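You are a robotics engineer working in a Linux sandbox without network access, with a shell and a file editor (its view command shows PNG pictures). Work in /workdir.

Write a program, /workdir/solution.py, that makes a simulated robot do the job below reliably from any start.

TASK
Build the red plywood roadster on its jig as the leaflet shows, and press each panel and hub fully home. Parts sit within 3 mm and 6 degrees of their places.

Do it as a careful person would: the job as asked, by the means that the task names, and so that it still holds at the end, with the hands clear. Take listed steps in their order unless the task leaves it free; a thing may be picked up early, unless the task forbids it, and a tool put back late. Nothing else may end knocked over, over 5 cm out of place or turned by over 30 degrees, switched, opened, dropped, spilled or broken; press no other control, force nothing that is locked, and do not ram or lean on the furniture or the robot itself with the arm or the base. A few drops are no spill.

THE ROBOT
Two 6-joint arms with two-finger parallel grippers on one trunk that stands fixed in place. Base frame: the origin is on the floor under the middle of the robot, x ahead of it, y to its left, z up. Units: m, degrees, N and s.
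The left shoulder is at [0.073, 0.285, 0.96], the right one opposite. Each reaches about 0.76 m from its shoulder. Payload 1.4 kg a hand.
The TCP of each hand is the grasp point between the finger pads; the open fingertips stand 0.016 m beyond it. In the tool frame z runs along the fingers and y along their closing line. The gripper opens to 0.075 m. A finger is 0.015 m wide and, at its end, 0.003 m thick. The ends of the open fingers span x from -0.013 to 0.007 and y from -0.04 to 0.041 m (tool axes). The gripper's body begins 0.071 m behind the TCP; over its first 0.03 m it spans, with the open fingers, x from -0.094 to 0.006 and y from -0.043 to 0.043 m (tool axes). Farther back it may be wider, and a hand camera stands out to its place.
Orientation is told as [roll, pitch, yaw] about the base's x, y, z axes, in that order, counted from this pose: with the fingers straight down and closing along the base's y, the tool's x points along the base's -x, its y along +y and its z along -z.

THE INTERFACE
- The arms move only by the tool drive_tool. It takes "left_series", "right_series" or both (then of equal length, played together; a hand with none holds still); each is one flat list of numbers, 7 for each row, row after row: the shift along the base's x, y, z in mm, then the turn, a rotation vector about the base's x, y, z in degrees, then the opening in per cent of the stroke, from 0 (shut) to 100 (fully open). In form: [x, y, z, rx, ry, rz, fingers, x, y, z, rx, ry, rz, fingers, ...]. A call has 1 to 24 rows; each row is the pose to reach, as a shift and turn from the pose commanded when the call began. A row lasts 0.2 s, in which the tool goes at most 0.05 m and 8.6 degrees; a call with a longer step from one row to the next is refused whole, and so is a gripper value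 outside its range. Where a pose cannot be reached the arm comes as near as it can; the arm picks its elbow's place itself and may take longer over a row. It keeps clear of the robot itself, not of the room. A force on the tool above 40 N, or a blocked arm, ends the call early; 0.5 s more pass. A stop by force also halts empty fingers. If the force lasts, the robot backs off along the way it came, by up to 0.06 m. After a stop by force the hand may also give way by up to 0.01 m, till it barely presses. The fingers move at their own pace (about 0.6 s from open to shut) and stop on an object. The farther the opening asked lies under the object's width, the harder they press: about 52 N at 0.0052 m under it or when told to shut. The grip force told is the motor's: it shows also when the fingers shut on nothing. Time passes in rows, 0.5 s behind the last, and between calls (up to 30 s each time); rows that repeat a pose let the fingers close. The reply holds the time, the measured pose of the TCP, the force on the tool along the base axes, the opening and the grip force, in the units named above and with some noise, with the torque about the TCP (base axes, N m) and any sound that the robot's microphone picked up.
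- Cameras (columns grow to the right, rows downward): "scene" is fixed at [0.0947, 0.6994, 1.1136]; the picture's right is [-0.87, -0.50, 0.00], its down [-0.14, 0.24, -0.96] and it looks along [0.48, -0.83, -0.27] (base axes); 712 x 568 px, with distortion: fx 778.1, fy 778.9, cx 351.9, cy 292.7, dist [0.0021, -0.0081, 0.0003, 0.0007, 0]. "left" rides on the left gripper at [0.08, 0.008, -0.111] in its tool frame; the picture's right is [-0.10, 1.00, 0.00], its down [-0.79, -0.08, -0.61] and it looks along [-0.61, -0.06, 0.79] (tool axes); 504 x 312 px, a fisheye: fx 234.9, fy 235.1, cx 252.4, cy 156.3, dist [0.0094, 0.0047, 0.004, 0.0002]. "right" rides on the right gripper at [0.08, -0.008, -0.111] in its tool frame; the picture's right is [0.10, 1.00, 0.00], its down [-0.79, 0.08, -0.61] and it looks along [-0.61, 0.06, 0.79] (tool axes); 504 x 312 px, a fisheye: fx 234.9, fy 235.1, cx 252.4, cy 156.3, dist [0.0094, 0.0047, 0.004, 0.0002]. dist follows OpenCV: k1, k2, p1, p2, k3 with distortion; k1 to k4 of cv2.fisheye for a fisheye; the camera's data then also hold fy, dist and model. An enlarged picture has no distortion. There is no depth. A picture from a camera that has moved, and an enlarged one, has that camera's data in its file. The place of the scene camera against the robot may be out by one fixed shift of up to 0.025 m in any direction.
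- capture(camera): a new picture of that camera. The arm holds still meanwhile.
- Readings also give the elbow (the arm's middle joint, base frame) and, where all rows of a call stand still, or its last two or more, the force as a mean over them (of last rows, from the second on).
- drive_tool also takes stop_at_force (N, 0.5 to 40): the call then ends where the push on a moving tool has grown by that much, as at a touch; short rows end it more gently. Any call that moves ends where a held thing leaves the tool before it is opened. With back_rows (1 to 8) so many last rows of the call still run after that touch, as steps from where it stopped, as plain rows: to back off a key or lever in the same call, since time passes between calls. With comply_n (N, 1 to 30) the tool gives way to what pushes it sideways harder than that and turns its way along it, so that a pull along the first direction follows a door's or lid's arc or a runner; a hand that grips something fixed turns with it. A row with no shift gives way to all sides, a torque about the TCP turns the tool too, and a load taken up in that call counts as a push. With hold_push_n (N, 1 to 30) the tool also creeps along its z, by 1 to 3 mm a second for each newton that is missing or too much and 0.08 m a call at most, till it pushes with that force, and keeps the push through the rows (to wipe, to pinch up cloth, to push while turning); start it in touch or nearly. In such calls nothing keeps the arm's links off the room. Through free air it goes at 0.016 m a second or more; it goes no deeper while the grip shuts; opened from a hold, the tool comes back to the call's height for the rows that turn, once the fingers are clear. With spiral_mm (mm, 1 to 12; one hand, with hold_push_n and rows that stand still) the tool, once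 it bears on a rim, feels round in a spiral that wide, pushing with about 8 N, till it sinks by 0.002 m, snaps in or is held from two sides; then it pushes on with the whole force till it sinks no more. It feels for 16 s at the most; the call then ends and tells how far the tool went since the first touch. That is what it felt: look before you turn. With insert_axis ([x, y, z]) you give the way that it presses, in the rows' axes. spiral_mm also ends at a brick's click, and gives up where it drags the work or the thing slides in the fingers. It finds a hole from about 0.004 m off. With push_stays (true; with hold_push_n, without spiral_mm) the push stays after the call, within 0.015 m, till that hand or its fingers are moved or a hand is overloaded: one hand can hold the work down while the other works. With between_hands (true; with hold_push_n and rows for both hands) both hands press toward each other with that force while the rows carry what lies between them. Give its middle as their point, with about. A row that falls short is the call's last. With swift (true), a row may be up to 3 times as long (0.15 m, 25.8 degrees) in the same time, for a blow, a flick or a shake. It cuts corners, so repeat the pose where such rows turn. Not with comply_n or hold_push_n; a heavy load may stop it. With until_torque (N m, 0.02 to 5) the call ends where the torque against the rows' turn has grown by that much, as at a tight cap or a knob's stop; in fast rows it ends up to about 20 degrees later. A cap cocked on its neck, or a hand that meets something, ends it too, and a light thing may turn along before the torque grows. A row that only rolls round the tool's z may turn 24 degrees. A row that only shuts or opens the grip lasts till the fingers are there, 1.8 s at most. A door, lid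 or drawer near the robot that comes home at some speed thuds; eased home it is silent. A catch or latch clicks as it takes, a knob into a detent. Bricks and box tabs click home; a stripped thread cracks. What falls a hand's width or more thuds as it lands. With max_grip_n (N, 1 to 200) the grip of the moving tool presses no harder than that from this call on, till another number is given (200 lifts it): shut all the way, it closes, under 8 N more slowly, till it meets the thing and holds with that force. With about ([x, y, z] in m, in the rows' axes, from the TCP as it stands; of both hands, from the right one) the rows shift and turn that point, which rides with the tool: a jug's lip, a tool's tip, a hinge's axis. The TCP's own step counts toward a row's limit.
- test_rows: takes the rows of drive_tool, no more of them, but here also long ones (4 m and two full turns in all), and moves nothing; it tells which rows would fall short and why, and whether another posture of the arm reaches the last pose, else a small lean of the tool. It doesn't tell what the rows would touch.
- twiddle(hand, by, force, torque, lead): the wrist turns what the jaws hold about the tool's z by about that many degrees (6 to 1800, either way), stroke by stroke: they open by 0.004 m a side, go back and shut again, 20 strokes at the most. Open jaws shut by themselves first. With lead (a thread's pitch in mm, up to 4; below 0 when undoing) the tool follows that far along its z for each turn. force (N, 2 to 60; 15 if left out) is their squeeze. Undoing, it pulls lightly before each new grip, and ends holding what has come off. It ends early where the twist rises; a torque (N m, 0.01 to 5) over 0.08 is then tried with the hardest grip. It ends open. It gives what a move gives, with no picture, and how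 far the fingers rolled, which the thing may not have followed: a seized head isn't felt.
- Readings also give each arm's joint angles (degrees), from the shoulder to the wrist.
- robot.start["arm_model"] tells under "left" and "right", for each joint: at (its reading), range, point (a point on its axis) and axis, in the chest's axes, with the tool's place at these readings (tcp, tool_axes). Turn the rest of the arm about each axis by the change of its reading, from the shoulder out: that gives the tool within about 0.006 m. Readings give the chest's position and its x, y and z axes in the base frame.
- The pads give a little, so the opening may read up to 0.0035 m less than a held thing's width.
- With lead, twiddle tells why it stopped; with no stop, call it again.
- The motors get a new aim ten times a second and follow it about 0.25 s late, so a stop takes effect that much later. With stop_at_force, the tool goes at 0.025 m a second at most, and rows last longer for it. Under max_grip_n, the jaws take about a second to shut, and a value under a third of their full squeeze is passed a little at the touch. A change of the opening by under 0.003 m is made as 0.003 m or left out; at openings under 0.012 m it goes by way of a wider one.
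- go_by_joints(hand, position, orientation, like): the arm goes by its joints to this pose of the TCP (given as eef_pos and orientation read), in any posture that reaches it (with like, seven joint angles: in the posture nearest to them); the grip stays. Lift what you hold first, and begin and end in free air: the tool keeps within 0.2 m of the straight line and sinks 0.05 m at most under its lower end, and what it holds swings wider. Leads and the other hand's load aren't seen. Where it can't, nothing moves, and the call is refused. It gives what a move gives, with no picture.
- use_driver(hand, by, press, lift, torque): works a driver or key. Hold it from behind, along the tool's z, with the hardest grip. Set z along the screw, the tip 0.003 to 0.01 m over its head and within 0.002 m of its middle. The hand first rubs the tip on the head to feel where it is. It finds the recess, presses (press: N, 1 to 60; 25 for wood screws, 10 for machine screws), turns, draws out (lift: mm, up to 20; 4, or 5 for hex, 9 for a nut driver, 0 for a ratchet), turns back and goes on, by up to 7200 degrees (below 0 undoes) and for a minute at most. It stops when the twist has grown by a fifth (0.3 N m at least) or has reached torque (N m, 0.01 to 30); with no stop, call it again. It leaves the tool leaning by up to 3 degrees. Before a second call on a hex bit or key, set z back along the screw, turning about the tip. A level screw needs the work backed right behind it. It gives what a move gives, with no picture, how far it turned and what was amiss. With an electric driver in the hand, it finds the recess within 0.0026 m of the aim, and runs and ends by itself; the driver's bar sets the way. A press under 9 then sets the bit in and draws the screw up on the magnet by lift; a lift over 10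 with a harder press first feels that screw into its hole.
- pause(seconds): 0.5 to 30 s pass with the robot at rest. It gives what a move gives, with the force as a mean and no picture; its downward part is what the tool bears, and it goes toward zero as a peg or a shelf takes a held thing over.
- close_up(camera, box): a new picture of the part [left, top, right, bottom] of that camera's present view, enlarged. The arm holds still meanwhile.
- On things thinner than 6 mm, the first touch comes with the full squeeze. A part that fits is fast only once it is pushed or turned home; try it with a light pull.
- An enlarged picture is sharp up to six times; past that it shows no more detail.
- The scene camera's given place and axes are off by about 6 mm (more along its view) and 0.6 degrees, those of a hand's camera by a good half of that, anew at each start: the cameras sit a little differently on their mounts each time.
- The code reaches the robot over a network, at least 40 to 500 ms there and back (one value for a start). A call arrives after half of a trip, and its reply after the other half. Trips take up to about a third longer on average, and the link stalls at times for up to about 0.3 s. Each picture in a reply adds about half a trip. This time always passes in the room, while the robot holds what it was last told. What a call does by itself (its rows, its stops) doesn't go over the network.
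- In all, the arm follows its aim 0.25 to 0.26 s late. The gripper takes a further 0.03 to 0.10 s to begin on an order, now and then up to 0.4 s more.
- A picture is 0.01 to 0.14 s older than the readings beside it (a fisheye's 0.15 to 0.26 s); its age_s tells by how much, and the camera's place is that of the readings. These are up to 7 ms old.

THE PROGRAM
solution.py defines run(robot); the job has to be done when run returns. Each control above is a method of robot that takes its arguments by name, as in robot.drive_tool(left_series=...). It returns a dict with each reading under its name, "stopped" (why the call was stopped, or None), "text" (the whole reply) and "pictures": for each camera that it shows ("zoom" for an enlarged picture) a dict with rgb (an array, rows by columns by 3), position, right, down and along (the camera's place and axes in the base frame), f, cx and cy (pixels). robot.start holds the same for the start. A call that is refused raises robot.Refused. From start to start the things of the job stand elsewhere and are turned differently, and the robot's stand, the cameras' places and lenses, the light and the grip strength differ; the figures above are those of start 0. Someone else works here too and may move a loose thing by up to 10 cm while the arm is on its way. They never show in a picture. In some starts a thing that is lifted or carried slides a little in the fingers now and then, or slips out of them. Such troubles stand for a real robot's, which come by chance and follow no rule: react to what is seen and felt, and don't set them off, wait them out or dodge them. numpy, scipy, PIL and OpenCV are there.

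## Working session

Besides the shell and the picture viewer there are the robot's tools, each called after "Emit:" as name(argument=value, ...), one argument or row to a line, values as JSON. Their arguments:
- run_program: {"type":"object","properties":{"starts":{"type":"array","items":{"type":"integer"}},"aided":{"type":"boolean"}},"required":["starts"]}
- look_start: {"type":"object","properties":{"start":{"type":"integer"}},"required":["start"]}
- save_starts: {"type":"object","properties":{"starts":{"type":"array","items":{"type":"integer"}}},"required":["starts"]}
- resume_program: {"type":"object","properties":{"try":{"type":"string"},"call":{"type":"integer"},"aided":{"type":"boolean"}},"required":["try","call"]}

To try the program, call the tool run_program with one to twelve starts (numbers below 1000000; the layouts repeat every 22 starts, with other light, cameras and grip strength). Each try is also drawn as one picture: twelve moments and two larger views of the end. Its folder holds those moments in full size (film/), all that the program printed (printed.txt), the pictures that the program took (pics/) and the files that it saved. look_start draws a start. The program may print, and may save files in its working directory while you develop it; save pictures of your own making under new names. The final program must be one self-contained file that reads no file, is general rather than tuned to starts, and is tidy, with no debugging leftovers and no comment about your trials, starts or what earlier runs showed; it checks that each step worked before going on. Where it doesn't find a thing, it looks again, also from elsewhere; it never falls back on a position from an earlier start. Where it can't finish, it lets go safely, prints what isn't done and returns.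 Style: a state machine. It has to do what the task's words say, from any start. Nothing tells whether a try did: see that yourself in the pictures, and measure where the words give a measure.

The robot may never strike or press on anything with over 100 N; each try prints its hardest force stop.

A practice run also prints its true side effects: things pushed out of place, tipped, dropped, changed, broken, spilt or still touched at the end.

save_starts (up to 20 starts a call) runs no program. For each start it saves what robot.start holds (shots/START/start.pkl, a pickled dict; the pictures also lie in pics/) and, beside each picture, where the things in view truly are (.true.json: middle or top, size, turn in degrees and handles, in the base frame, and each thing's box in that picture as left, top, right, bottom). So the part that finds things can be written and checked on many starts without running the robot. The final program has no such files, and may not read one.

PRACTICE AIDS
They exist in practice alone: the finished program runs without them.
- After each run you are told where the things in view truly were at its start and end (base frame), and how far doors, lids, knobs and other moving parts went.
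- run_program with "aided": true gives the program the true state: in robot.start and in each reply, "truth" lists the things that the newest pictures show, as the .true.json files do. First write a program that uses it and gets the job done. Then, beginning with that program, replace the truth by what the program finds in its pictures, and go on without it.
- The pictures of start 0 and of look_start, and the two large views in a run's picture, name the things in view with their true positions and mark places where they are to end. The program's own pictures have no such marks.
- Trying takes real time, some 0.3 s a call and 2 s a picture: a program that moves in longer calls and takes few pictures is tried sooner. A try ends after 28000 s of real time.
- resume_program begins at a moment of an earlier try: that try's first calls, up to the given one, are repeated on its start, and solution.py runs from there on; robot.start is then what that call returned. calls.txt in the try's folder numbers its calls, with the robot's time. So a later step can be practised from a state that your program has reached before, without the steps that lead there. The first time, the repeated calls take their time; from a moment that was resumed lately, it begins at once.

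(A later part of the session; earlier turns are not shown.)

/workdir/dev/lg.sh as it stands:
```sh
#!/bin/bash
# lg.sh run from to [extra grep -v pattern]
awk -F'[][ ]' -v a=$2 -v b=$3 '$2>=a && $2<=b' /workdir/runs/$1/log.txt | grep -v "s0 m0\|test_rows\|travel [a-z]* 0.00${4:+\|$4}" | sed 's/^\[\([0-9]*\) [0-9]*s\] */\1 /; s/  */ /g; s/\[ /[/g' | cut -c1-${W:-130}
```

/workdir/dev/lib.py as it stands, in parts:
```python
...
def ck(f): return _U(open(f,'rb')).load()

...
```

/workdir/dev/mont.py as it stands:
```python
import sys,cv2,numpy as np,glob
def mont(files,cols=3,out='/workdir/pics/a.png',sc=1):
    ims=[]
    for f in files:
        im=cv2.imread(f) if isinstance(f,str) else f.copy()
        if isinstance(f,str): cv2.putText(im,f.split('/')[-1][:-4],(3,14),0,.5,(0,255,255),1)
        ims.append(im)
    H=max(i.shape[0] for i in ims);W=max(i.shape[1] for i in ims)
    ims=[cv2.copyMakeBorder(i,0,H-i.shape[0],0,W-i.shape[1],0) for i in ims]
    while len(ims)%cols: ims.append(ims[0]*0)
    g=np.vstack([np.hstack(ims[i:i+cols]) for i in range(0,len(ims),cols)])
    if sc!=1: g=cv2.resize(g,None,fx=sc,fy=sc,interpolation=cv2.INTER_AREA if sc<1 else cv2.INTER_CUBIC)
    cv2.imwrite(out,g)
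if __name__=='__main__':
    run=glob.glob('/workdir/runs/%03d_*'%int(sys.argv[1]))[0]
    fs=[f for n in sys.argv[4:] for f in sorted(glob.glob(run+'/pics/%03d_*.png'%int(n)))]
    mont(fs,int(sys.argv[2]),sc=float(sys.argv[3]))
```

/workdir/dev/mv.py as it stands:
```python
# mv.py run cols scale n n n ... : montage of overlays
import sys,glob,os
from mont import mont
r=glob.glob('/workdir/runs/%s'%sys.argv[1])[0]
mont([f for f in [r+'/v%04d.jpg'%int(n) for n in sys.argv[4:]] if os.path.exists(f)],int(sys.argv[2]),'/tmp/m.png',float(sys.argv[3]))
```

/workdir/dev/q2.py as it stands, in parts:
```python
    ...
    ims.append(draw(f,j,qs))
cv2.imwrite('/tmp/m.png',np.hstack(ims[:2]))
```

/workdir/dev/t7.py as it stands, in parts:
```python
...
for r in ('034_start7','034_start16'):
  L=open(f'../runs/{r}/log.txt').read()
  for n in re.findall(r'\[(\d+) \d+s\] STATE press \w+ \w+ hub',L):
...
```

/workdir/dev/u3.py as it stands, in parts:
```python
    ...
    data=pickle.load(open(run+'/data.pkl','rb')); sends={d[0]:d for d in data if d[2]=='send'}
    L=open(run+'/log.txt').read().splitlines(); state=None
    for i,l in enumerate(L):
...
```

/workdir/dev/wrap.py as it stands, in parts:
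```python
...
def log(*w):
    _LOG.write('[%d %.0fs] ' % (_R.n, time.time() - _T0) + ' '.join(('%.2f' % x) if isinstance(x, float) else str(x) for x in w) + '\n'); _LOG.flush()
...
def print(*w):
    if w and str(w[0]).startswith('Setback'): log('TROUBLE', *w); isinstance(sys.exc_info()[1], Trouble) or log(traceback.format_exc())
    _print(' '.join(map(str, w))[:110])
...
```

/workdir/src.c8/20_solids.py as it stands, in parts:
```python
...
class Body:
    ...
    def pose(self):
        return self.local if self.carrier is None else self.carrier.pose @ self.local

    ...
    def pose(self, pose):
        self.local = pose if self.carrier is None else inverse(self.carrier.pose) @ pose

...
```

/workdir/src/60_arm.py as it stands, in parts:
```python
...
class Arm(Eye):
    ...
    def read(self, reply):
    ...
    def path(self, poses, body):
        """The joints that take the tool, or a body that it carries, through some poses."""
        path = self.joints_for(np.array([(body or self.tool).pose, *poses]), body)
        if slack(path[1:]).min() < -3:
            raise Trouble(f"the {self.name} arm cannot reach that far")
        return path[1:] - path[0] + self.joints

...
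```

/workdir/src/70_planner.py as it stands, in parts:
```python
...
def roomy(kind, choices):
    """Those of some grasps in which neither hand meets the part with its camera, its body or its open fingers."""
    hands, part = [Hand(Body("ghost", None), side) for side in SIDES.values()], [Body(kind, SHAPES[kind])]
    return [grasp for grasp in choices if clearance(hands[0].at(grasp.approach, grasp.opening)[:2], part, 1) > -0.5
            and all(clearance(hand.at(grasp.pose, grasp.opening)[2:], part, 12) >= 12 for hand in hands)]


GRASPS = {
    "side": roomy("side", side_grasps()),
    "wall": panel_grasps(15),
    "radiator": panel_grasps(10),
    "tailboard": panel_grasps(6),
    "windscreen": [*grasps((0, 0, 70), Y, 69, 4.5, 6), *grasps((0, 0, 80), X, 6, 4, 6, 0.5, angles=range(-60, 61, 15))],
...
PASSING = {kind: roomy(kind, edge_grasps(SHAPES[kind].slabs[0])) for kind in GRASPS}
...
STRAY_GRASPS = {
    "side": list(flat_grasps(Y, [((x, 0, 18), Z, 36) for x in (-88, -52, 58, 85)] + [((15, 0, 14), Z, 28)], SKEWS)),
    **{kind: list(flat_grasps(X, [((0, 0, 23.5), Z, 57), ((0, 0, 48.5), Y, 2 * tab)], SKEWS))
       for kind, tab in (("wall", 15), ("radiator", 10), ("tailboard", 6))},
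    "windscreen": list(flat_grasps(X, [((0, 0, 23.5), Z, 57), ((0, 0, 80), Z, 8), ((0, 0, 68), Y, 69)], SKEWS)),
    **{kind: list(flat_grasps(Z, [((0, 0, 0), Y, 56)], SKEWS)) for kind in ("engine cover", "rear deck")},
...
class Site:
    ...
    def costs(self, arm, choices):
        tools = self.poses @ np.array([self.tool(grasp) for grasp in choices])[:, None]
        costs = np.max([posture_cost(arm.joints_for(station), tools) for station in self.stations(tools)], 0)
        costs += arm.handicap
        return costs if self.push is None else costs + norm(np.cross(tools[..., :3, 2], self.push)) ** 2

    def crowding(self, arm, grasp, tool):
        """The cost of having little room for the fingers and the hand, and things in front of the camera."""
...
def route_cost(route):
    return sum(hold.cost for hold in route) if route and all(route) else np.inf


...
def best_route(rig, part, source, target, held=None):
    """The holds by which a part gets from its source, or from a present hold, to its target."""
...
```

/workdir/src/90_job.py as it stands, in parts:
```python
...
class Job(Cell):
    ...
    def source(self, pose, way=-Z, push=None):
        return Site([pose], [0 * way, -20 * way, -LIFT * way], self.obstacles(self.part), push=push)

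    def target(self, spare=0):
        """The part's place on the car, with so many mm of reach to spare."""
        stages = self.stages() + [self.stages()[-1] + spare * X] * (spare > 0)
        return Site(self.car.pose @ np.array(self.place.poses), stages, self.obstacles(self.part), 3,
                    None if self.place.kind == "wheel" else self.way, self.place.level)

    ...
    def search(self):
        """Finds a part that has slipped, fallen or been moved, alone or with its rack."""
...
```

Emit:
run_program(
  starts=[110,113,115,119,123,126],
)

```text
start 110: the program ran to its end; ended at 2384 s after 1763 calls; force stops 0; side effects: none; picture: runs/044_start110/film.png
truly, at the start (base frame, m): black road wheel middle [0.416, -0.23, 0.775], turned -89.0 degrees; black road wheel middle [0.417, -0.32, 0.775], turned -89.0 degrees; black road wheel middle [0.458, -0.229, 0.775], turned -89.0 degrees; black road wheel middle [0.459, -0.319, 0.775], turned -89.0 degrees; red body side middle [0.579, 0.184, 0.767], turned -164.0 degrees; red body side middle [0.619, 0.196, 0.767], turned -164.0 degrees; black radiator middle [0.416, 0.25, 0.775], turned -98.0 degrees; red tailboard middle [0.403, 0.151, 0.775], turned -98.0 degrees; pale cross wall middle [0.454, 0.244, 0.775], turned -98.0 degrees; pale cross wall middle [0.44, 0.145, 0.775], turned -98.0 degrees; big windscreen middle [0.491, 0.189, 0.791], turned -98.0 degrees; striped engine cover middle [0.678, -0.229, 0.757], turned -111.0 degrees; red rear deck middle [0.543, -0.265, 0.757], turned -67.0 degrees; pale hub middle [0.374, -0.186, 0.76], turned 91.0 degrees; pale hub middle [0.374, -0.246, 0.76], turned 91.0 degrees; pale hub middle [0.375, -0.306, 0.76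], turned 91.0 degrees
truly, at the end (base frame, m): black road wheel middle [0.577, -0.004, 0.773], turned 180.0 degrees; black road wheel middle [0.578, -0.098, 0.773], turned 180.0 degrees; black road wheel middle [0.437, -0.098, 0.773], turned 180.0 degrees; black road wheel middle [0.437, -0.003, 0.773], turned 180.0 degrees; red body side middle [0.514, -0.018, 0.786], turned -90.0 degrees; red body side middle [0.514, -0.084, 0.786], turned -90.0 degrees; black radiator middle [0.405, -0.05, 0.789], turned -90.0 degrees; red tailboard middle [0.611, -0.051, 0.789], turned -90.0 degrees; pale cross wall middle [0.472, -0.051, 0.789], turned -90.0 degrees; pale cross wall middle [0.554, -0.051, 0.789], turned -90.0 degrees; big windscreen middle [0.499, -0.051, 0.805], turned -90.0 degrees; striped engine cover middle [0.438, -0.051, 0.813], turned -90.0 degrees; red rear deck middle [0.583, -0.051, 0.813], turned 90.0 degrees; pale hub middle [0.578, 0.003, 0.774], turned 172.0 degrees; pale hub middle [0.438, 0.003, 0.774], turned 0.0 degrees; pale hub middle [0.577, -0.105, 0.774], turned 0.0 degrees
Setback in offer: the side has slipped out of the fingers
Setback in offer: the rear deck has slipped out of the fingers
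The rear deck does not snap home.
Setback in offer: the wheel has slipped out of the fingers
Setback in offer: the hub has slipped out of the fingers
Setback in carry: the hub is out of sight
The roadster is built.
calls 1763 real 2517 sim 2383.6

start 113: the program ran to its end; ended at 1936 s after 1525 calls; force stops 0; side effects: none; picture: runs/044_start113/film.png
truly, at the start (base frame, m): black road wheel middle [0.39, -0.28, 0.775], turned -100.0 degrees; black road wheel middle [0.375, -0.368, 0.775], turned -100.0 degrees; black road wheel middle [0.432, -0.286, 0.775], turned -100.0 degrees; black road wheel middle [0.417, -0.375, 0.775], turned -100.0 degrees; red body side middle [0.539, 0.185, 0.767], turned -154.0 degrees; red body side middle [0.577, 0.204, 0.767], turned -154.0 degrees; black radiator middle [0.352, 0.206, 0.775], turned -100.0 degrees; red tailboard middle [0.335, 0.108, 0.775], turned -100.0 degrees; pale cross wall middle [0.39, 0.2, 0.775], turned -100.0 degrees; pale cross wall middle [0.372, 0.101, 0.775], turned -100.0 degrees; big windscreen middle [0.425, 0.143, 0.791], turned -100.0 degrees; striped engine cover middle [0.523, -0.329, 0.757], turned -109.0 degrees; red rear deck middle [0.607, -0.444, 0.757], turned -116.0 degrees; pale hub middle [0.356, -0.228, 0.76], turned 80.0 degrees; pale hub middle [0.346, -0.287, 0.76], turned 80.0 degrees; pale hub middle [0.336, -0.347, 0.76], turned 80.0 degrees
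truly, at the end (base frame, m): black road wheel middle [0.528, -0.053, 0.773], turned 180.0 degrees; black road wheel middle [0.387, -0.146, 0.773], turned 0.0 degrees; black road wheel middle [0.387, -0.051, 0.773], turned 180.0 degrees; black road wheel middle [0.527, -0.148, 0.773], turned 180.0 degrees; red body side middle [0.464, -0.067, 0.786], turned -90.0 degrees; red body side middle [0.464, -0.133, 0.786], turned -90.0 degrees; black radiator middle [0.354, -0.099, 0.789], turned -91.0 degrees; red tailboard middle [0.56, -0.1, 0.789], turned -91.0 degrees; pale cross wall middle [0.421, -0.099, 0.789], turned 90.0 degrees; pale cross wall middle [0.503, -0.1, 0.789], turned -90.0 degrees; big windscreen middle [0.449, -0.099, 0.805], turned -90.0 degrees; striped engine cover middle [0.468, -0.173, 0.743], turned -97.0 degrees; red rear deck middle [0.533, -0.1, 0.813], turned -90.0 degrees; pale hub middle [0.387, -0.153, 0.774], turned -1.0 degrees; pale hub middle [0.388, -0.045, 0.774], turned 0.0 degrees; pale hub middle [0.528, -0.046, 0.774], turned 178.0 degrees
Setback in offer: the wall has slipped out of the fingers
Setback in offer: the engine cover has slipped out of the fingers
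Setback in choose: the engine cover is out of reach
Setback in choose: the engine cover is out of reach
Setback in choose: the engine cover is out of reach
Setback in choose: the engine cover is out of reach
Setback in choose: the engine cover is out of reach
Setback in choose: the engine cover is out of reach
Setback in choose: the engine cover is out of reach
Setback in offer: the wheel has slipped out of the fingers
Setback in offer: the hub has slipped out of the fingers
Setback in carry: the hub is out of sight
The roadster is built.
calls 1525 real 2038 sim 1936.0

start 115: the program ran to its end; ended at 2972 s after 1809 calls; force stops 0; side effects: none; picture: runs/044_start115/film.png
truly, at the start (base frame, m): black road wheel middle [0.428, -0.239, 0.775], turned -95.0 degrees; black road wheel middle [0.419, -0.329, 0.775], turned -95.0 degrees; black road wheel middle [0.47, -0.243, 0.775], turned -95.0 degrees; black road wheel middle [0.461, -0.333, 0.775], turned -95.0 degrees; red body side middle [0.569, 0.106, 0.767], turned -167.0 degrees; red body side middle [0.61, 0.115, 0.767], turned -167.0 degrees; black radiator middle [0.373, 0.203, 0.775], turned -89.0 degrees; red tailboard middle [0.375, 0.103, 0.775], turned -89.0 degrees; pale cross wall middle [0.411, 0.204, 0.775], turned -89.0 degrees; pale cross wall middle [0.413, 0.104, 0.775], turned -89.0 degrees; big windscreen middle [0.457, 0.155, 0.791], turned -89.0 degrees; striped engine cover middle [0.569, -0.245, 0.757], turned -83.0 degrees; red rear deck middle [0.585, -0.448, 0.757], turned -89.0 degrees; pale hub middle [0.39, -0.191, 0.76], turned 85.0 degrees; pale hub middle [0.385, -0.25, 0.76], turned 85.0 degrees; pale hub middle [0.379, -0.31, 0.76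], turned 85.0 degrees
truly, at the end (base frame, m): black road wheel middle [0.578, -0.148, 0.773], turned 0.0 degrees; black road wheel middle [0.578, -0.054, 0.773], turned 180.0 degrees; black road wheel middle [0.437, -0.147, 0.773], turned 180.0 degrees; black road wheel middle [0.438, -0.053, 0.773], turned 180.0 degrees; red body side middle [0.515, -0.067, 0.786], turned -90.0 degrees; red body side middle [0.514, -0.133, 0.786], turned -90.0 degrees; black radiator middle [0.405, -0.1, 0.789], turned -91.0 degrees; red tailboard middle [0.611, -0.101, 0.789], turned -90.0 degrees; pale cross wall middle [0.472, -0.1, 0.789], turned -90.0 degrees; pale cross wall middle [0.554, -0.101, 0.789], turned -90.0 degrees; big windscreen middle [0.499, -0.1, 0.805], turned -90.0 degrees; striped engine cover middle [0.438, -0.1, 0.813], turned -91.0 degrees; red rear deck middle [0.584, -0.101, 0.813], turned -90.0 degrees; pale hub middle [0.437, -0.154, 0.774], turned -1.0 degrees; pale hub middle [0.438, -0.046, 0.774], turned 0.0 degrees; pale hub middle [0.578, -0.047, 0.774], turned 179.0 degrees
Setback in offer: the wall has slipped out of the fingers
Setback in offer: the engine cover has slipped out of the fingers
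Setback in offer: the wheel has slipped out of the fingers
Setback in regrasp: the front right wheel is out of reach
Setback in offer: the hub has slipped out of the fingers
Setback in search: the hub is nowhere to be seen
Setback in search: the hub is nowhere to be seen
The roadster is built.
calls 1809 real 3034 sim 2971.9

start 119: the program ran to its end; ended at 2823 s after 1787 calls; force stops 0; side effects: none; picture: runs/044_start119/film.png
truly, at the start (base frame, m): black road wheel middle [0.422, -0.095, 0.775], turned -81.0 degrees; black road wheel middle [0.437, -0.183, 0.775], turned -81.0 degrees; black road wheel middle [0.464, -0.088, 0.775], turned -81.0 degrees; black road wheel middle [0.478, -0.177, 0.775], turned -81.0 degrees; red body side middle [0.633, 0.382, 0.767], turned -176.0 degrees; red body side middle [0.675, 0.385, 0.767], turned -176.0 degrees; black radiator middle [0.399, 0.344, 0.775], turned -80.0 degrees; red tailboard middle [0.416, 0.245, 0.775], turned -80.0 degrees; pale cross wall middle [0.436, 0.35, 0.775], turned -80.0 degrees; pale cross wall middle [0.453, 0.252, 0.775], turned -80.0 degrees; big windscreen middle [0.489, 0.309, 0.791], turned -80.0 degrees; striped engine cover middle [0.618, -0.005, 0.757], turned -115.0 degrees; red rear deck middle [0.588, -0.256, 0.757], turned -101.0 degrees; pale hub middle [0.374, -0.057, 0.76], turned 99.0 degrees; pale hub middle [0.383, -0.116, 0.76], turned 99.0 degrees; pale hub middle [0.393, -0.176, 0.76], turned 99.0 degrees
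truly, at the end (base frame, m): black road wheel middle [0.579, 0.146, 0.773], turned -1.0 degrees; black road wheel middle [0.578, 0.051, 0.773], turned 179.0 degrees; black road wheel middle [0.439, 0.147, 0.773], turned -1.0 degrees; black road wheel middle [0.437, 0.053, 0.773], turned 179.0 degrees; red body side middle [0.514, 0.066, 0.786], turned -91.0 degrees; red body side middle [0.515, 0.132, 0.786], turned -91.0 degrees; black radiator middle [0.379, 0.292, 0.754], turned -77.0 degrees; red tailboard middle [0.611, 0.098, 0.789], turned -91.0 degrees; pale cross wall middle [0.472, 0.1, 0.789], turned -91.0 degrees; pale cross wall middle [0.554, 0.099, 0.789], turned -91.0 degrees; big windscreen middle [0.5, 0.099, 0.805], turned -91.0 degrees; striped engine cover middle [0.439, 0.1, 0.81], turned -91.0 degrees; red rear deck middle [0.584, 0.099, 0.813], turned -91.0 degrees; pale hub middle [0.577, 0.045, 0.774], turned -173.0 degrees; pale hub middle [0.579, 0.153, 0.774], turned 179.0 degrees; pale hub middle [0.437, 0.046, 0.774], turned 179.0 degrees
Setback in hand_over: dropped on purpose, still held?
Setback in offer: the radiator has slipped out of the fingers
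Setback in choose: the radiator is out of reach
Setback in choose: the radiator is out of reach
Setback in choose: the radiator is out of reach
Setback in choose: the radiator is out of reach
Setback in choose: the radiator is out of reach
Setback in choose: the radiator is out of reach
Setback in choose: the radiator is out of reach
The engine cover does not snap home.
Setback in offer: the wheel has slipped out of the fingers
Setback in hand_over: the hub has slipped out of the fingers
The roadster is built.
calls 1787 real 2745 sim 2822.4

start 123: the program ran to its end; ended at 2810 s after 1789 calls; force stops 0; side effects: none; picture: runs/044_start123/film.png
truly, at the start (base frame, m): black road wheel middle [0.431, -0.069, 0.775], turned -83.0 degrees; black road wheel middle [0.442, -0.159, 0.775], turned -83.0 degrees; black road wheel middle [0.473, -0.064, 0.775], turned -83.0 degrees; black road wheel middle [0.484, -0.153, 0.775], turned -83.0 degrees; red body side middle [0.639, 0.381, 0.767], turned 176.0 degrees; red body side middle [0.681, 0.377, 0.767], turned 176.0 degrees; black radiator middle [0.409, 0.381, 0.775], turned -91.0 degrees; red tailboard middle [0.408, 0.281, 0.775], turned -91.0 degrees; pale cross wall middle [0.447, 0.381, 0.775], turned -91.0 degrees; pale cross wall middle [0.446, 0.281, 0.775], turned -91.0 degrees; big windscreen middle [0.491, 0.33, 0.791], turned -91.0 degrees; striped engine cover middle [0.654, -0.019, 0.757], turned -124.0 degrees; red rear deck middle [0.61, -0.114, 0.757], turned -87.0 degrees; pale hub middle [0.384, -0.03, 0.76], turned 97.0 degrees; pale hub middle [0.391, -0.089, 0.76], turned 97.0 degrees; pale hub middle [0.399, -0.149, 0.76], turned 97.0 degrees
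truly, at the end (base frame, m): black road wheel middle [0.578, 0.146, 0.773], turned 0.0 degrees; black road wheel middle [0.439, 0.146, 0.773], turned 0.0 degrees; black road wheel middle [0.578, 0.052, 0.773], turned 0.0 degrees; black road wheel middle [0.439, 0.052, 0.773], turned 0.0 degrees; red body side middle [0.516, 0.066, 0.786], turned -90.0 degrees; red body side middle [0.515, 0.132, 0.786], turned -90.0 degrees; black radiator middle [0.406, 0.099, 0.789], turned -90.0 degrees; red tailboard middle [0.612, 0.099, 0.789], turned -90.0 degrees; pale cross wall middle [0.442, 0.366, 0.761], turned -108.0 degrees; pale cross wall middle [0.473, 0.099, 0.789], turned -90.0 degrees; big windscreen middle [0.5, 0.099, 0.805], turned -90.0 degrees; striped engine cover middle [0.439, 0.099, 0.813], turned -90.0 degrees; red rear deck middle [0.522, 0.014, 0.743], turned -107.0 degrees; pale hub middle [0.439, 0.153, 0.774], turned 0.0 degrees; pale hub middle [0.579, 0.045, 0.774], turned 178.0 degrees; pale hub middle [0.521, 0.045, 0.749], turned -5.0 degrees
Setback in offer: the wall has slipped out of the fingers
Setback in choose: the rear wall is out of reach
Setback in choose: the rear wall is out of reach
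Setback in choose: the rear wall is out of reach
Setback in choose: the rear wall is out of reach
Setback in choose: the rear wall is out of reach
Setback in choose: the rear wall is out of reach
Setback in choose: the rear wall is out of reach
Setback in hand_over: the rear deck has slipped out of the fingers
Setback in choose: the rear deck is out of reach
Setback in choose: the rear deck is out of reach
Setback in choose: the rear deck is out of reach
Setback in choose: the rear deck is out of reach
Setback in choose: the rear deck is out of reach
Setback in choose: the rear deck is out of reach
Setback in choose: the rear deck is out of reach
Setback in offer: the wheel has slipped out of the fingers
Setback in offer: the hub has slipped out of the fingers
Setback in search: the hub is nowhere to be seen
Setback in search: the hub is nowhere to be seen
Setback in offer: the rear right hub is out of sight
The roadster is built.
calls 1789 real 2817 sim 2809.9

start 126: the program ran to its end; ended at 2449 s after 1882 calls; force stops 0; side effects: none; picture: runs/044_start126/film.png
truly, at the start (base frame, m): black road wheel middle [0.443, -0.346, 0.775], turned -95.0 degrees; black road wheel middle [0.435, -0.436, 0.775], turned -95.0 degrees; black road wheel middle [0.484, -0.35, 0.775], turned -95.0 degrees; black road wheel middle [0.477, -0.44, 0.775], turned -95.0 degrees; red body side middle [0.605, 0.164, 0.767], turned 177.0 degrees; red body side middle [0.647, 0.162, 0.767], turned 177.0 degrees; black radiator middle [0.396, 0.243, 0.775], turned -90.0 degrees; red tailboard middle [0.396, 0.143, 0.775], turned -90.0 degrees; pale cross wall middle [0.434, 0.243, 0.775], turned -90.0 degrees; pale cross wall middle [0.434,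 0.143, 0.775], turned -90.0 degrees; big windscreen middle [0.479, 0.193, 0.791], turned -90.0 degrees; striped engine cover middle [0.585, -0.223, 0.757], turned -110.0 degrees; red rear deck middle [0.588, -0.327, 0.757], turned -80.0 degrees; pale hub middle [0.404, -0.298, 0.76], turned 85.0 degrees; pale hub middle [0.399, -0.358, 0.76], turned 85.0 degrees; pale hub middle [0.395, -0.418, 0.76], turned 85.0 degrees
truly, at the end (base frame, m): black road wheel middle [0.578, -0.053, 0.773], turned 180.0 degrees; black road wheel middle [0.577, -0.148, 0.773], turned 180.0 degrees; black road wheel middle [0.437, -0.052, 0.773], turned 0.0 degrees; black road wheel middle [0.437, -0.147, 0.773], turned 0.0 degrees; red body side middle [0.514, -0.068, 0.786], turned -90.0 degrees; red body side middle [0.514, -0.134, 0.786], turned -90.0 degrees; black radiator middle [0.404, -0.1, 0.789], turned -90.0 degrees; red tailboard middle [0.559, 0.199, 0.743], turned -96.0 degrees; pale cross wall middle [0.471, -0.1, 0.789], turned -90.0 degrees; pale cross wall middle [0.553, -0.101, 0.789], turned -90.0 degrees; big windscreen middle [0.499, -0.101, 0.805], turned -90.0 degrees; striped engine cover middle [0.438, -0.1, 0.813], turned -90.0 degrees; red rear deck middle [0.583, -0.101, 0.81], turned -90.0 degrees; pale hub middle [0.577, -0.155, 0.774], turned 180.0 degrees; pale hub middle [0.438, -0.046, 0.774], turned 0.0 degrees; pale hub middle [0.437, -0.154, 0.774], turned -1.0 degrees
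Setback in offer: the tailboard has slipped out of the fingers
Setback in choose: the tailboard is out of reach
Setback in choose: the tailboard is out of reach
Setback in choose: the tailboard is out of reach
Setback in choose: the tailboard is out of reach
Setback in choose: the tailboard is out of reach
Setback in choose: the tailboard is out of reach
Setback in choose: the tailboard is out of reach
Setback in offer: the rear deck has slipped out of the fingers
Setback in let_go: the rear deck is not in its place
Setback in regrasp: the fingers missed the rear deck
Setback in insert: the left arm stopped: stopped in row 1 (left hand): the held thing left the tool; the comma
The rear deck does not snap home.
Setback in offer: the wheel has slipped out of the fingers
Setback in offer: the hub has slipped out of the fingers
The roadster is built.
calls 1882 real 2604 sim 2449.3
```

```bash
cd /workdir/runs; for r in 044_*; do echo $r; grep -h "DROPPED\|  lay\|SKIP" $r/log.txt | cut -c1-110 | sed 's/^\[\([0-9]*\) [0-9]*s\] */\1 /; s/  */ /g' | tr '\n' ';'; echo; done; cd ../dev; cat > u4.py <<'E'
from lib import *
import re
ims=[]
for run,name in [('044_start113','engine'),('044_start119','radiator'),('044_start123','rear wall'),('044_start123','rear deck'),('044_start126','tailboard'),('044_start110','DECK')]:
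    L=open('../runs/'+run+'/log.txt').read()
    m=re.search(r'\[(\d+) \d+s\] TROUBLE Setback in choose: the %s'%name,L) or re.search(r'\[(\d+) \d+s\] STATE choose rear deck',L[L.find('DROPPED rear deck'):])
    n=int(m[1]); print(run,n)
    for k in (n-2,n-1,n):
        f='../runs/%s/v%04d.jpg'%(run,k)
        if os.path.exists(f):
            a=cv2.resize(cv2.imread(f),(330,300)); cv2.putText(a,run[-3:]+' '+str(k),(5,20),0,.6,(0,255,255),2); ims.append(a)
        else: ims.append(np.zeros((300,330,3),'u1'))
cv2.imwrite('/tmp/m.png',np.vstack([np.hstack(ims[i:i+6]) for i in range(0,18,6)]))
E
python3 u4.py
```

```text
044_start110
121 DROPPED side [560.38 -2.9 891.52];152 lay [ 0. -0. -2.51 -42.84 37.92 -0. ];548 DROPPED rear deck [ 580.91 -195.25 856.48];577 lay [ 0. 0. -0.09 0.05 -0.02 0. ];872 SKIP rear deck;1032 DROPPED wheel [564.44 -39.52 960.91];1060 lay [ 0. 0. -1.1 0.12 -0.25 0. ];1444 DROPPED hub [ 477.51 -203.14 809.62];1472 lay [ 0. 0. 3.51 -57.13 -4.34 -0. ];
044_start113
286 DROPPED wall [ 388.5 204.94 1159.85];312 lay [ 0. 0. -9.89 30.48 16.24 -0. ];623 DROPPED engine cover [ 381.22 -103.94 858.14];651 lay [ 0. 0. 0. -0.38 0.24 -0. ];729 SKIP engine cover;899 DROPPED wheel [ 525.95 -191.85 853.85];927 lay [ 0. 0. 1.42 5.27 13.27 -0. ];1204 DROPPED hub [ 473.78 -267.8 856.5 ];1231 lay [ 0. 0. -1.25 0.02 1.08 -0. ];
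044_start115
199 DROPPED wall [ 561.15 -109.53 860.17];228 lay [ -0. -0. 2.53 -21.2 -0.02 -0. ];677 DROPPED engine cover [ 485.19 -129.87 880.08];705 lay [ 0. 0. 1.24 18.81 1.87 0. ];956 DROPPED wheel [ 543.18 -206.4 896.32];1011 lay [ 0. 0. -1.8 0.11 -0.35 -0. ];1404 DROPPED hub [ 538.48 -228.33 821.28];1635 SKIP rear right hub;
044_start119
199 DROPPED side [600.42 308.4 860.33];528 DROPPED radiator [420.61 169.74 877.93];554 lay [-0. -0. 2.5 -3.95 24.38 -0. ];626 SKIP radiator;898 SKIP engine cover;983 DROPPED wheel [536.72 41.68 902.27];1013 lay [ 0. -0. 3.7 -29.12 49.34 -0. ];1643 DROPPED hub [340.04 -91.2 842.13];1670 lay [ 0. 0. -0.68 -0.33 -0.1 0. ];
044_start123
304 DROPPED wall [524.1 238.73 999.3 ];330 lay [-0. 0. 0.03 0.09 -0.09 -0. ];402 SKIP rear wall;614 DROPPED rear deck [423.46 47.49 917.04];643 lay [-0. -0. 1.67 10.16 -8.56 -0. ];721 SKIP rear deck;1070 DROPPED wheel [450.63 -31.32 824.58];1098 lay [ 0. 0. -0.69 0.05 0.04 0. ];1252 DROPPED hub [494.72 19.57 899.14];1469 SKIP rear left hub;
044_start126
442 DROPPED tailboard [ 597.02 -119.18 855.81];470 lay [ 0. 0. -0.13 -0.01 0.03 0. ];548 SKIP tailboard;657 DROPPED rear deck [ 594.4 -230.38 861.88];689 lay [-0. 0. 0.09 -0.08 -0.1 -0. ];985 SKIP rear deck;1193 DROPPED wheel [ 511.75 -365.53 930.27];1219 lay [ 0. 0. -0.54 -0.05 -0.04 -0. ];1661 DROPPED hub [420.56 -37.56 827.8 ];1696 lay [ 0. 0. -1.03 -0.23 0.11 0. ];
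044_start113 651
044_start119 554
044_start123 330
044_start123 643
044_start126 470
044_start110 577
```

View /tmp/m.png

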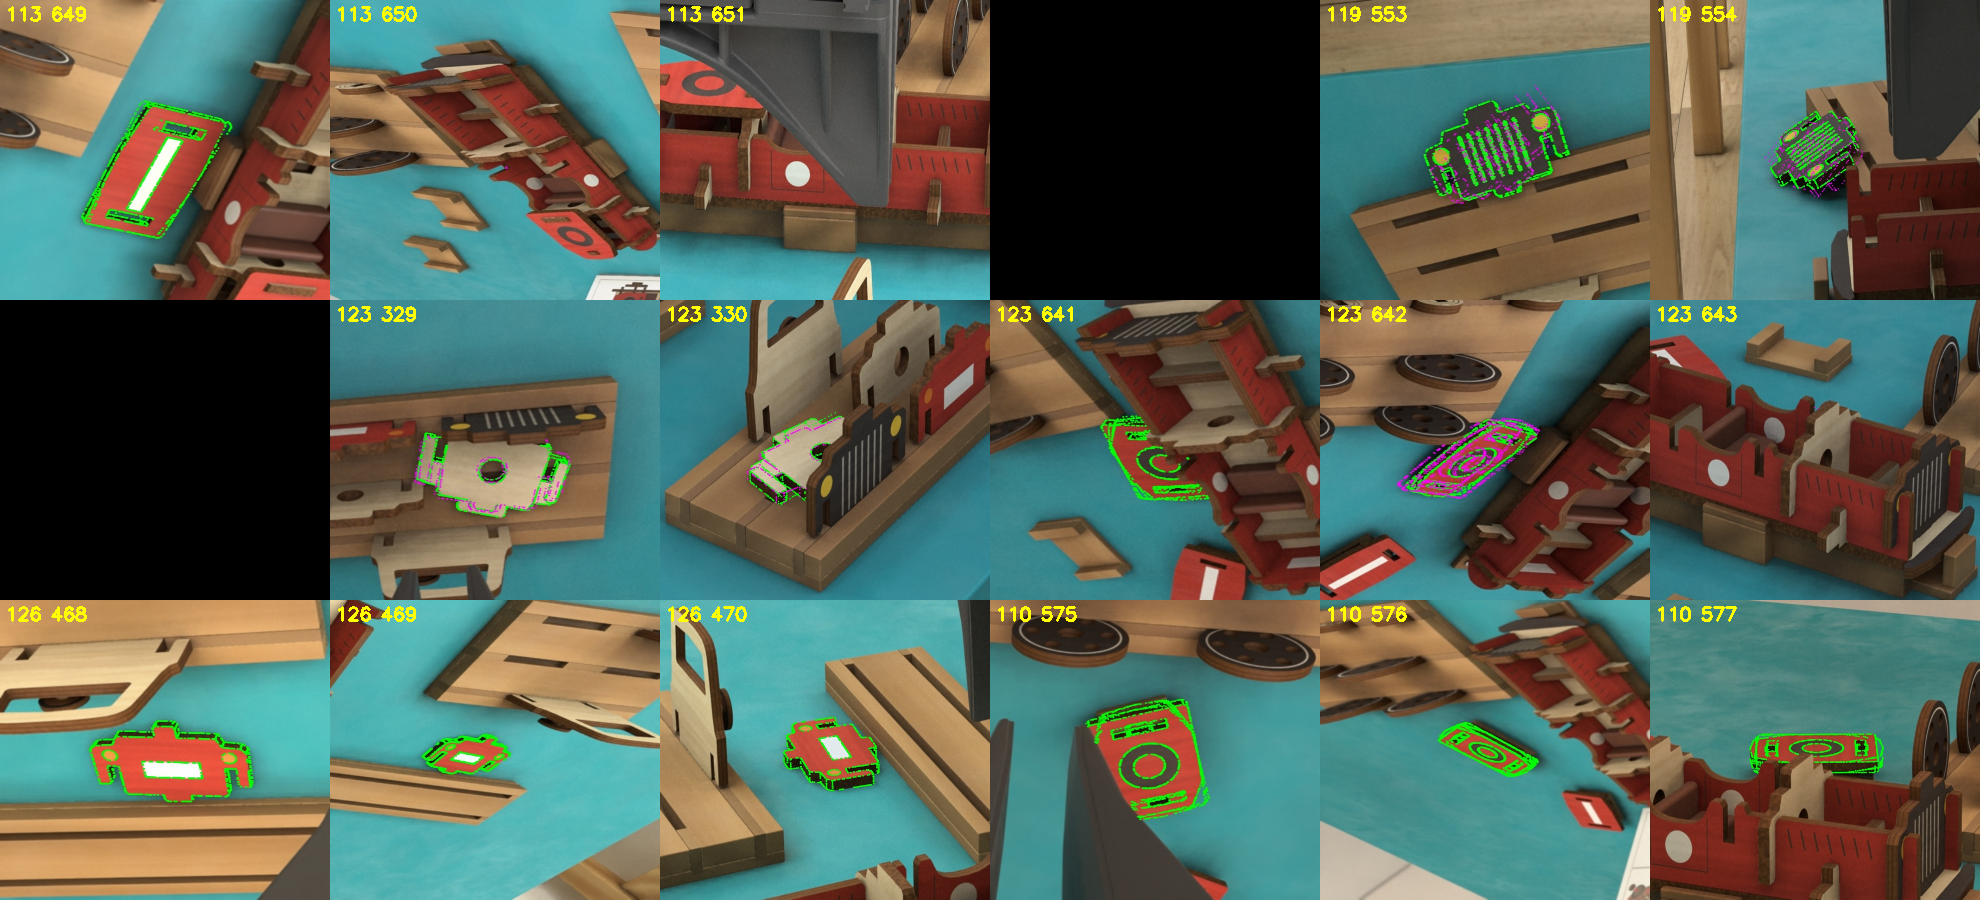

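```bash
cd /workdir/dev; cat > u5.py <<'E'
from lib import *
CASES=[('044_start113',651),('044_start119',554),('044_start123',330),('044_start123',643),('044_start126',470)]
for run,n in CASES[int(sys.argv[1])::int(sys.argv[2])]:
    job=ck(f'../runs/{run}/ck{n:04d}.pkl')[1]; part=job.part
    for a in job.rig.arms: a.handicap=0
    src=job.source(part.pose); t=time.time()
    flat=roomy(part.name,STRAY_GRASPS.get(part.name,[]))
    out=[]
    for name,ch in (('flat',flat),('passing',PASSING[part.name]),('std',GRASPS[part.name])):
        for arm in job.rig.arms:
            c=src.costs(arm,ch)[:,0]; ok=[g for g,x in zip(ch,c) if np.isfinite(x)]
            free=[g for g in ok if np.isfinite(src.crowding(arm,g,part.pose@g.approach))]
            out.append(f'{name} {arm.name[0]} {len(ch)}/{len(ok)}/{len(free)}')
    r=best_route(job.rig,part,job.source(part.pose),job.target())
    print(run,part.name,part.middle,out,route_cost(r),r and [h.arm.name[0] for h in r],'%.0fs'%(time.time()-t),flush=True)
E
export OMP_NUM_THREADS=1; python3 u5.py 0 2 > /tmp/a.txt 2>&1 & python3 u5.py 1 2; wait; cat /tmp/a.txt; cd ..;  W=150 dev/lg.sh 044_start110 560 700 "see \|servo\|gate\|swept" | head -40
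```

```text
044_start119 radiator [375.4 288.5 754.6] ['flat l 320/85/0', 'flat r 320/23/0', 'passing l 24/0/0', 'passing r 24/0/0', 'std l 76/0/0', 'std r 76/7/0'] inf None 1s
044_start123 rear deck [527.31  13.89 750.83] ['flat l 272/28/0', 'flat r 272/11/0', 'passing l 48/0/0', 'passing r 48/9/0', 'std l 564/82/0', 'std r 564/39/0'] inf None 1s
044_start113 engine cover [ 464.93 -180.25  743.  ] ['flat l 256/13/0', 'flat r 256/45/0', 'passing l 36/10/0', 'passing r 36/0/0', 'std l 442/38/0', 'std r 442/135/0'] inf None 1s
044_start123 wall [447.72 365.11 761.15] ['flat l 318/90/0', 'flat r 318/0/0', 'passing l 36/0/0', 'passing r 36/0/0', 'std l 76/0/0', 'std r 76/0/0'] inf None 1s
044_start126 tailboard [550.82 193.29 743.  ] ['flat l 320/76/0', 'flat r 320/5/0', 'passing l 18/0/0', 'passing r 18/0/0', 'std l 76/14/0', 'std r 76/8/0'] inf None 1s
565 confirm 0.10 964 [581.01 -195.84 857.01] [0.03 -0. 1. ]
577 spot [543.33 -263.13 757.84] 55
577 confirm 0.85 935 [544.13 -264.85 757.03] [-0. 0. -1.]
577 confirm 0.85 933 [544.44 -264.36 757.05] [-0. -0. 1.]
577 confirm 0.85 934 [544.59 -265.98 757.01] [-0. 0. -1.]
577 confirm 0.47 930 [539.97 -266.33 757. ] [-0. -0. 1.]
577 confirm 0.48 896 [541.5 -266.78 756.96] [-0. 0. 1.]
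577 confirm 0.47 929 [541.92 -265.66 756.97] [0. -0. 1.]
577 lay [0. 0. -0.09 0.05 -0.02 0. ]
577 STATE choose rear deck t=710
577 == rear deck 38.70 ['right', 'left', 'right', 'right']
577 STATE pick rear deck t=710
595 == width 54.70 56 [0.98 0.25 -0.05 -0.23 0.05 -0.04]
597 STATE carry rear deck t=756
599 held off plan by [1.08 0.01 0.12 -0.14 -0.25 -0.04]
599 ['right', 'left', 'right', 'right'] 31.70
599 STATE hand_over rear deck t=756
618 == width 5.20 6 [-0.33 -0.83 0.8 -0.17 -0.17 -0.12]
622 STATE carry rear deck t=798
624 held off plan by [-0.07 -0.75 -0.14 -0.26 0.18 -0.04]
624 ['left', 'right', 'right'] 18.56
624 STATE hand_over rear deck t=798
646 == width 54.80 56 [0.1 0.69 -0.15 -0.16 -0.36 -0.54]
650 STATE carry rear deck t=843
652 held off plan by [1.28 0.14 -0.91 -0.7 0.14 -0.05]
652 ['right', 'right'] 4.53
652 STATE offer rear deck t=843
661 STATE insert rear deck t=854
671 STATE press rear deck t=863
673 == push 14 False [-0.8 0.3 -0.9 -0.2 -0. -0.1] 54.70
675 == push 20 False [-0.6 0.7 -1. -0.2 -0.1 -0. ] 54.70
677 !! drive_tool stopped in row 9 (right hand): the arm was blocked; the commanded pose is now the measured one ['stopped in row 9 (right hand): the 
677 == push 26 False [-1.8 1.9 -1.1 -0.1 -0.1 0.1] 54.70
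680 !! drive_tool stopped in row 8 (right hand): the arm was blocked; the commanded pose is now the measured one ['stopped in row 8 (right hand): the 
680 == push 32 False [-2.4 1.7 -2. 0.1 -0.4 0.3] 54.70
680 STATE let_go rear deck t=876
687 STATE check rear deck t=885
690 == final rear deck True False [0.4 0. 0.3 -0.1 0. -0. ]
690 STATE regrasp rear deck t=885
690 == again left 4.23
```

```bash
cd /workdir/dev; python3 mv.py 044_start110 4 0.6 598 599 610 611 623 624 651 652 689 690 688 656; sed -n 1,110p ../src/20_solids.py
```

```text
# ------------------------------------------------------------------------------------------------------------ solids

(NOTHING, TABLE, PALE, BURNT, BEECH, RED, BLACK, WHITE, YELLOW, ORANGE, LEATHER, METAL, HAND) = range(13)
COLOURS = np.array([(0, 0, 0), (62, 155, 160), (228, 208, 160), (112, 72, 42), (172, 128, 80), (178, 52, 42),
                    (66, 58, 58), (232, 230, 220), (235, 195, 55), (225, 130, 45), (112, 66, 54), (190, 190, 190),
                    (66, 66, 66)], float)


def arc(u, v, radius, start, end, count):
    angles = np.radians(np.linspace(start, end, count))
    return list(zip(u + radius * np.cos(angles), v + radius * np.sin(angles)))


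def circle(u, v, radius, count=24):
    return arc(u, v, radius, 0, 360, count + 1)[:-1]


def rectangle(u0, u1, v0, v1):
    return [(u0, v0), (u1, v0), (u1, v1), (u0, v1)]


def mirrored(half):
    """An outline from its right half, given from the bottom up."""
    return list(half) + [(-u, v) for u, v in half[::-1] if u]


def wound(points, sense):
    ring = np.array(points, float)
    after = np.roll(ring, -1, axis=0)
    area = np.sum(ring[:, 0] * after[:, 1] - ring[:, 1] * after[:, 0])
    return ring if area * sense > 0 else ring[::-1]


class Slab:
    """A flat cut-out: an outline with holes in the u-v plane of its frame, and prints on both faces."""

    def __init__(self, outline, holes=(), prints=(), thickness=6.0, face=PALE, rim=BURNT, pose=None, sharp=True):
        self.pose = np.eye(4) if pose is None else pose
        self.half, self.face, self.rim, self.sharp = thickness / 2, face, rim, sharp
        self.rings = [wound(outline, 1)] + [wound(hole, -1) for hole in holes]
        self.prints = [(wound(ring, 1), colour) for ring, colour in prints]
        self.starts = np.vstack(self.rings)
        self.runs = np.vstack([np.roll(ring, -1, axis=0) - ring for ring in self.rings])
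        self.normals = unit(self.runs[:, ::-1] * (1, -1))
        self.low = np.r_[self.starts.min(0), -self.half]
        self.high = np.r_[self.starts.max(0), self.half]
        self.scale = min(20.0, 1000 / np.sqrt(np.prod((self.high - self.low)[:2])))
        self.map = self.painted()

    def painted(self):
        width, height = ((self.high - self.low)[:2] * self.scale).astype(int) + 2
        picture = np.zeros((height, width), np.uint8)
        layers = [(self.rings[0], self.face)] + self.prints + [(ring, NOTHING) for ring in self.rings[1:]]
        for ring, colour in layers:
            corners = np.round((ring - self.low[:2]) * self.scale * 16).astype(np.int32)
            cv2.fillPoly(picture, [corners], int(colour), shift=4)
        return picture

    def colour_at(self, points):
        cells = np.round((points - self.low[:2]) * self.scale).astype(int)
        inside = (cells >= 0).all(1) & (cells < self.map.shape[::-1]).all(1)
        colours = np.zeros(len(points), np.uint8)
        colours[inside] = self.map[cells[inside, 1], cells[inside, 0]]
        return colours

    def hit(self, origin, rays, limit):
        """Which rays meet the slab nearer than their limit, with depth, colour and normal there."""
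        rays = np.where(np.abs(rays) < 1e-9, 1e-9, rays)
        first, second = (self.low - origin) / rays, (self.high - origin) / rays
        enter, leave = np.minimum(first, second).max(1), np.maximum(first, second).min(1)
        chosen = np.flatnonzero((enter <= leave) & (leave > 0) & (enter < limit))
        rays = rays[chosen]
        depth, colour, normal = np.full(len(chosen), np.inf), np.zeros(len(chosen), np.uint8), np.zeros_like(rays)
        if len(chosen) and abs(origin[2]) > self.half:
            reach = (np.sign(origin[2]) * self.half - origin[2]) / rays[:, 2]
            colour = self.colour_at(origin[:2] + reach[:, None] * rays[:, :2])
            depth[colour > 0] = reach[colour > 0]
            normal[:, 2] = np.sign(origin[2])
        rest = np.flatnonzero(colour == 0)
        facing = np.flatnonzero(np.sum((origin[:2] - self.starts) * self.normals, 1) > 0)
        if len(rest) and len(facing):
            to, run, ray = self.starts[facing] - origin[:2], self.runs[facing], rays[rest, None]
            cross = ray[..., 0] * run[:, 1] - ray[..., 1] * run[:, 0] + 1e-12
            reach = (to[:, 0] * run[:, 1] - to[:, 1] * run[:, 0]) / cross
            along = (to[:, 0] * ray[..., 1] - to[:, 1] * ray[..., 0]) / cross
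            missed = (along < 0) | (along > 1) | (reach <= 0) | (np.abs(origin[2] + reach * ray[..., 2]) > self.half)
            reach[missed] = np.inf
            depth[rest], colour[rest] = reach.min(1), self.rim
            normal[rest] = np.c_[self.normals[facing[reach.argmin(1)]], np.zeros(len(rest))]
        nearer = depth < limit[chosen]
        return chosen[nearer], depth[nearer], colour[nearer], normal[nearer]

    def lines(self):
        """The edges that can show in a picture, as pairs of points in the frame of the body."""
        pairs = []
        for ring in self.rings + [ring for ring, _ in self.prints]:
            for w in (-self.half, self.half):
                corners = np.c_[ring, np.full(len(ring), w)]
                pairs += zip(corners, np.roll(corners, -1, axis=0))
        for ring in self.rings:
            runs = unit(np.roll(ring, -1, axis=0) - ring)
            for corner in ring[np.sum(runs * np.roll(runs, 1, axis=0), 1) < 0.87]:
                pairs.append((np.r_[corner, -self.half], np.r_[corner, self.half]))
        return apply(self.pose, pairs)

    def distance(self, points, within):
        """How far the nearest of some points, in the frame of the body, lies outside the slab, up to a limit."""
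        points = apply(inverse(self.pose), points)
        points = points[np.maximum(self.low - points, points - self.high).max(1) < max(within, 0)]
        if not len(points):
```

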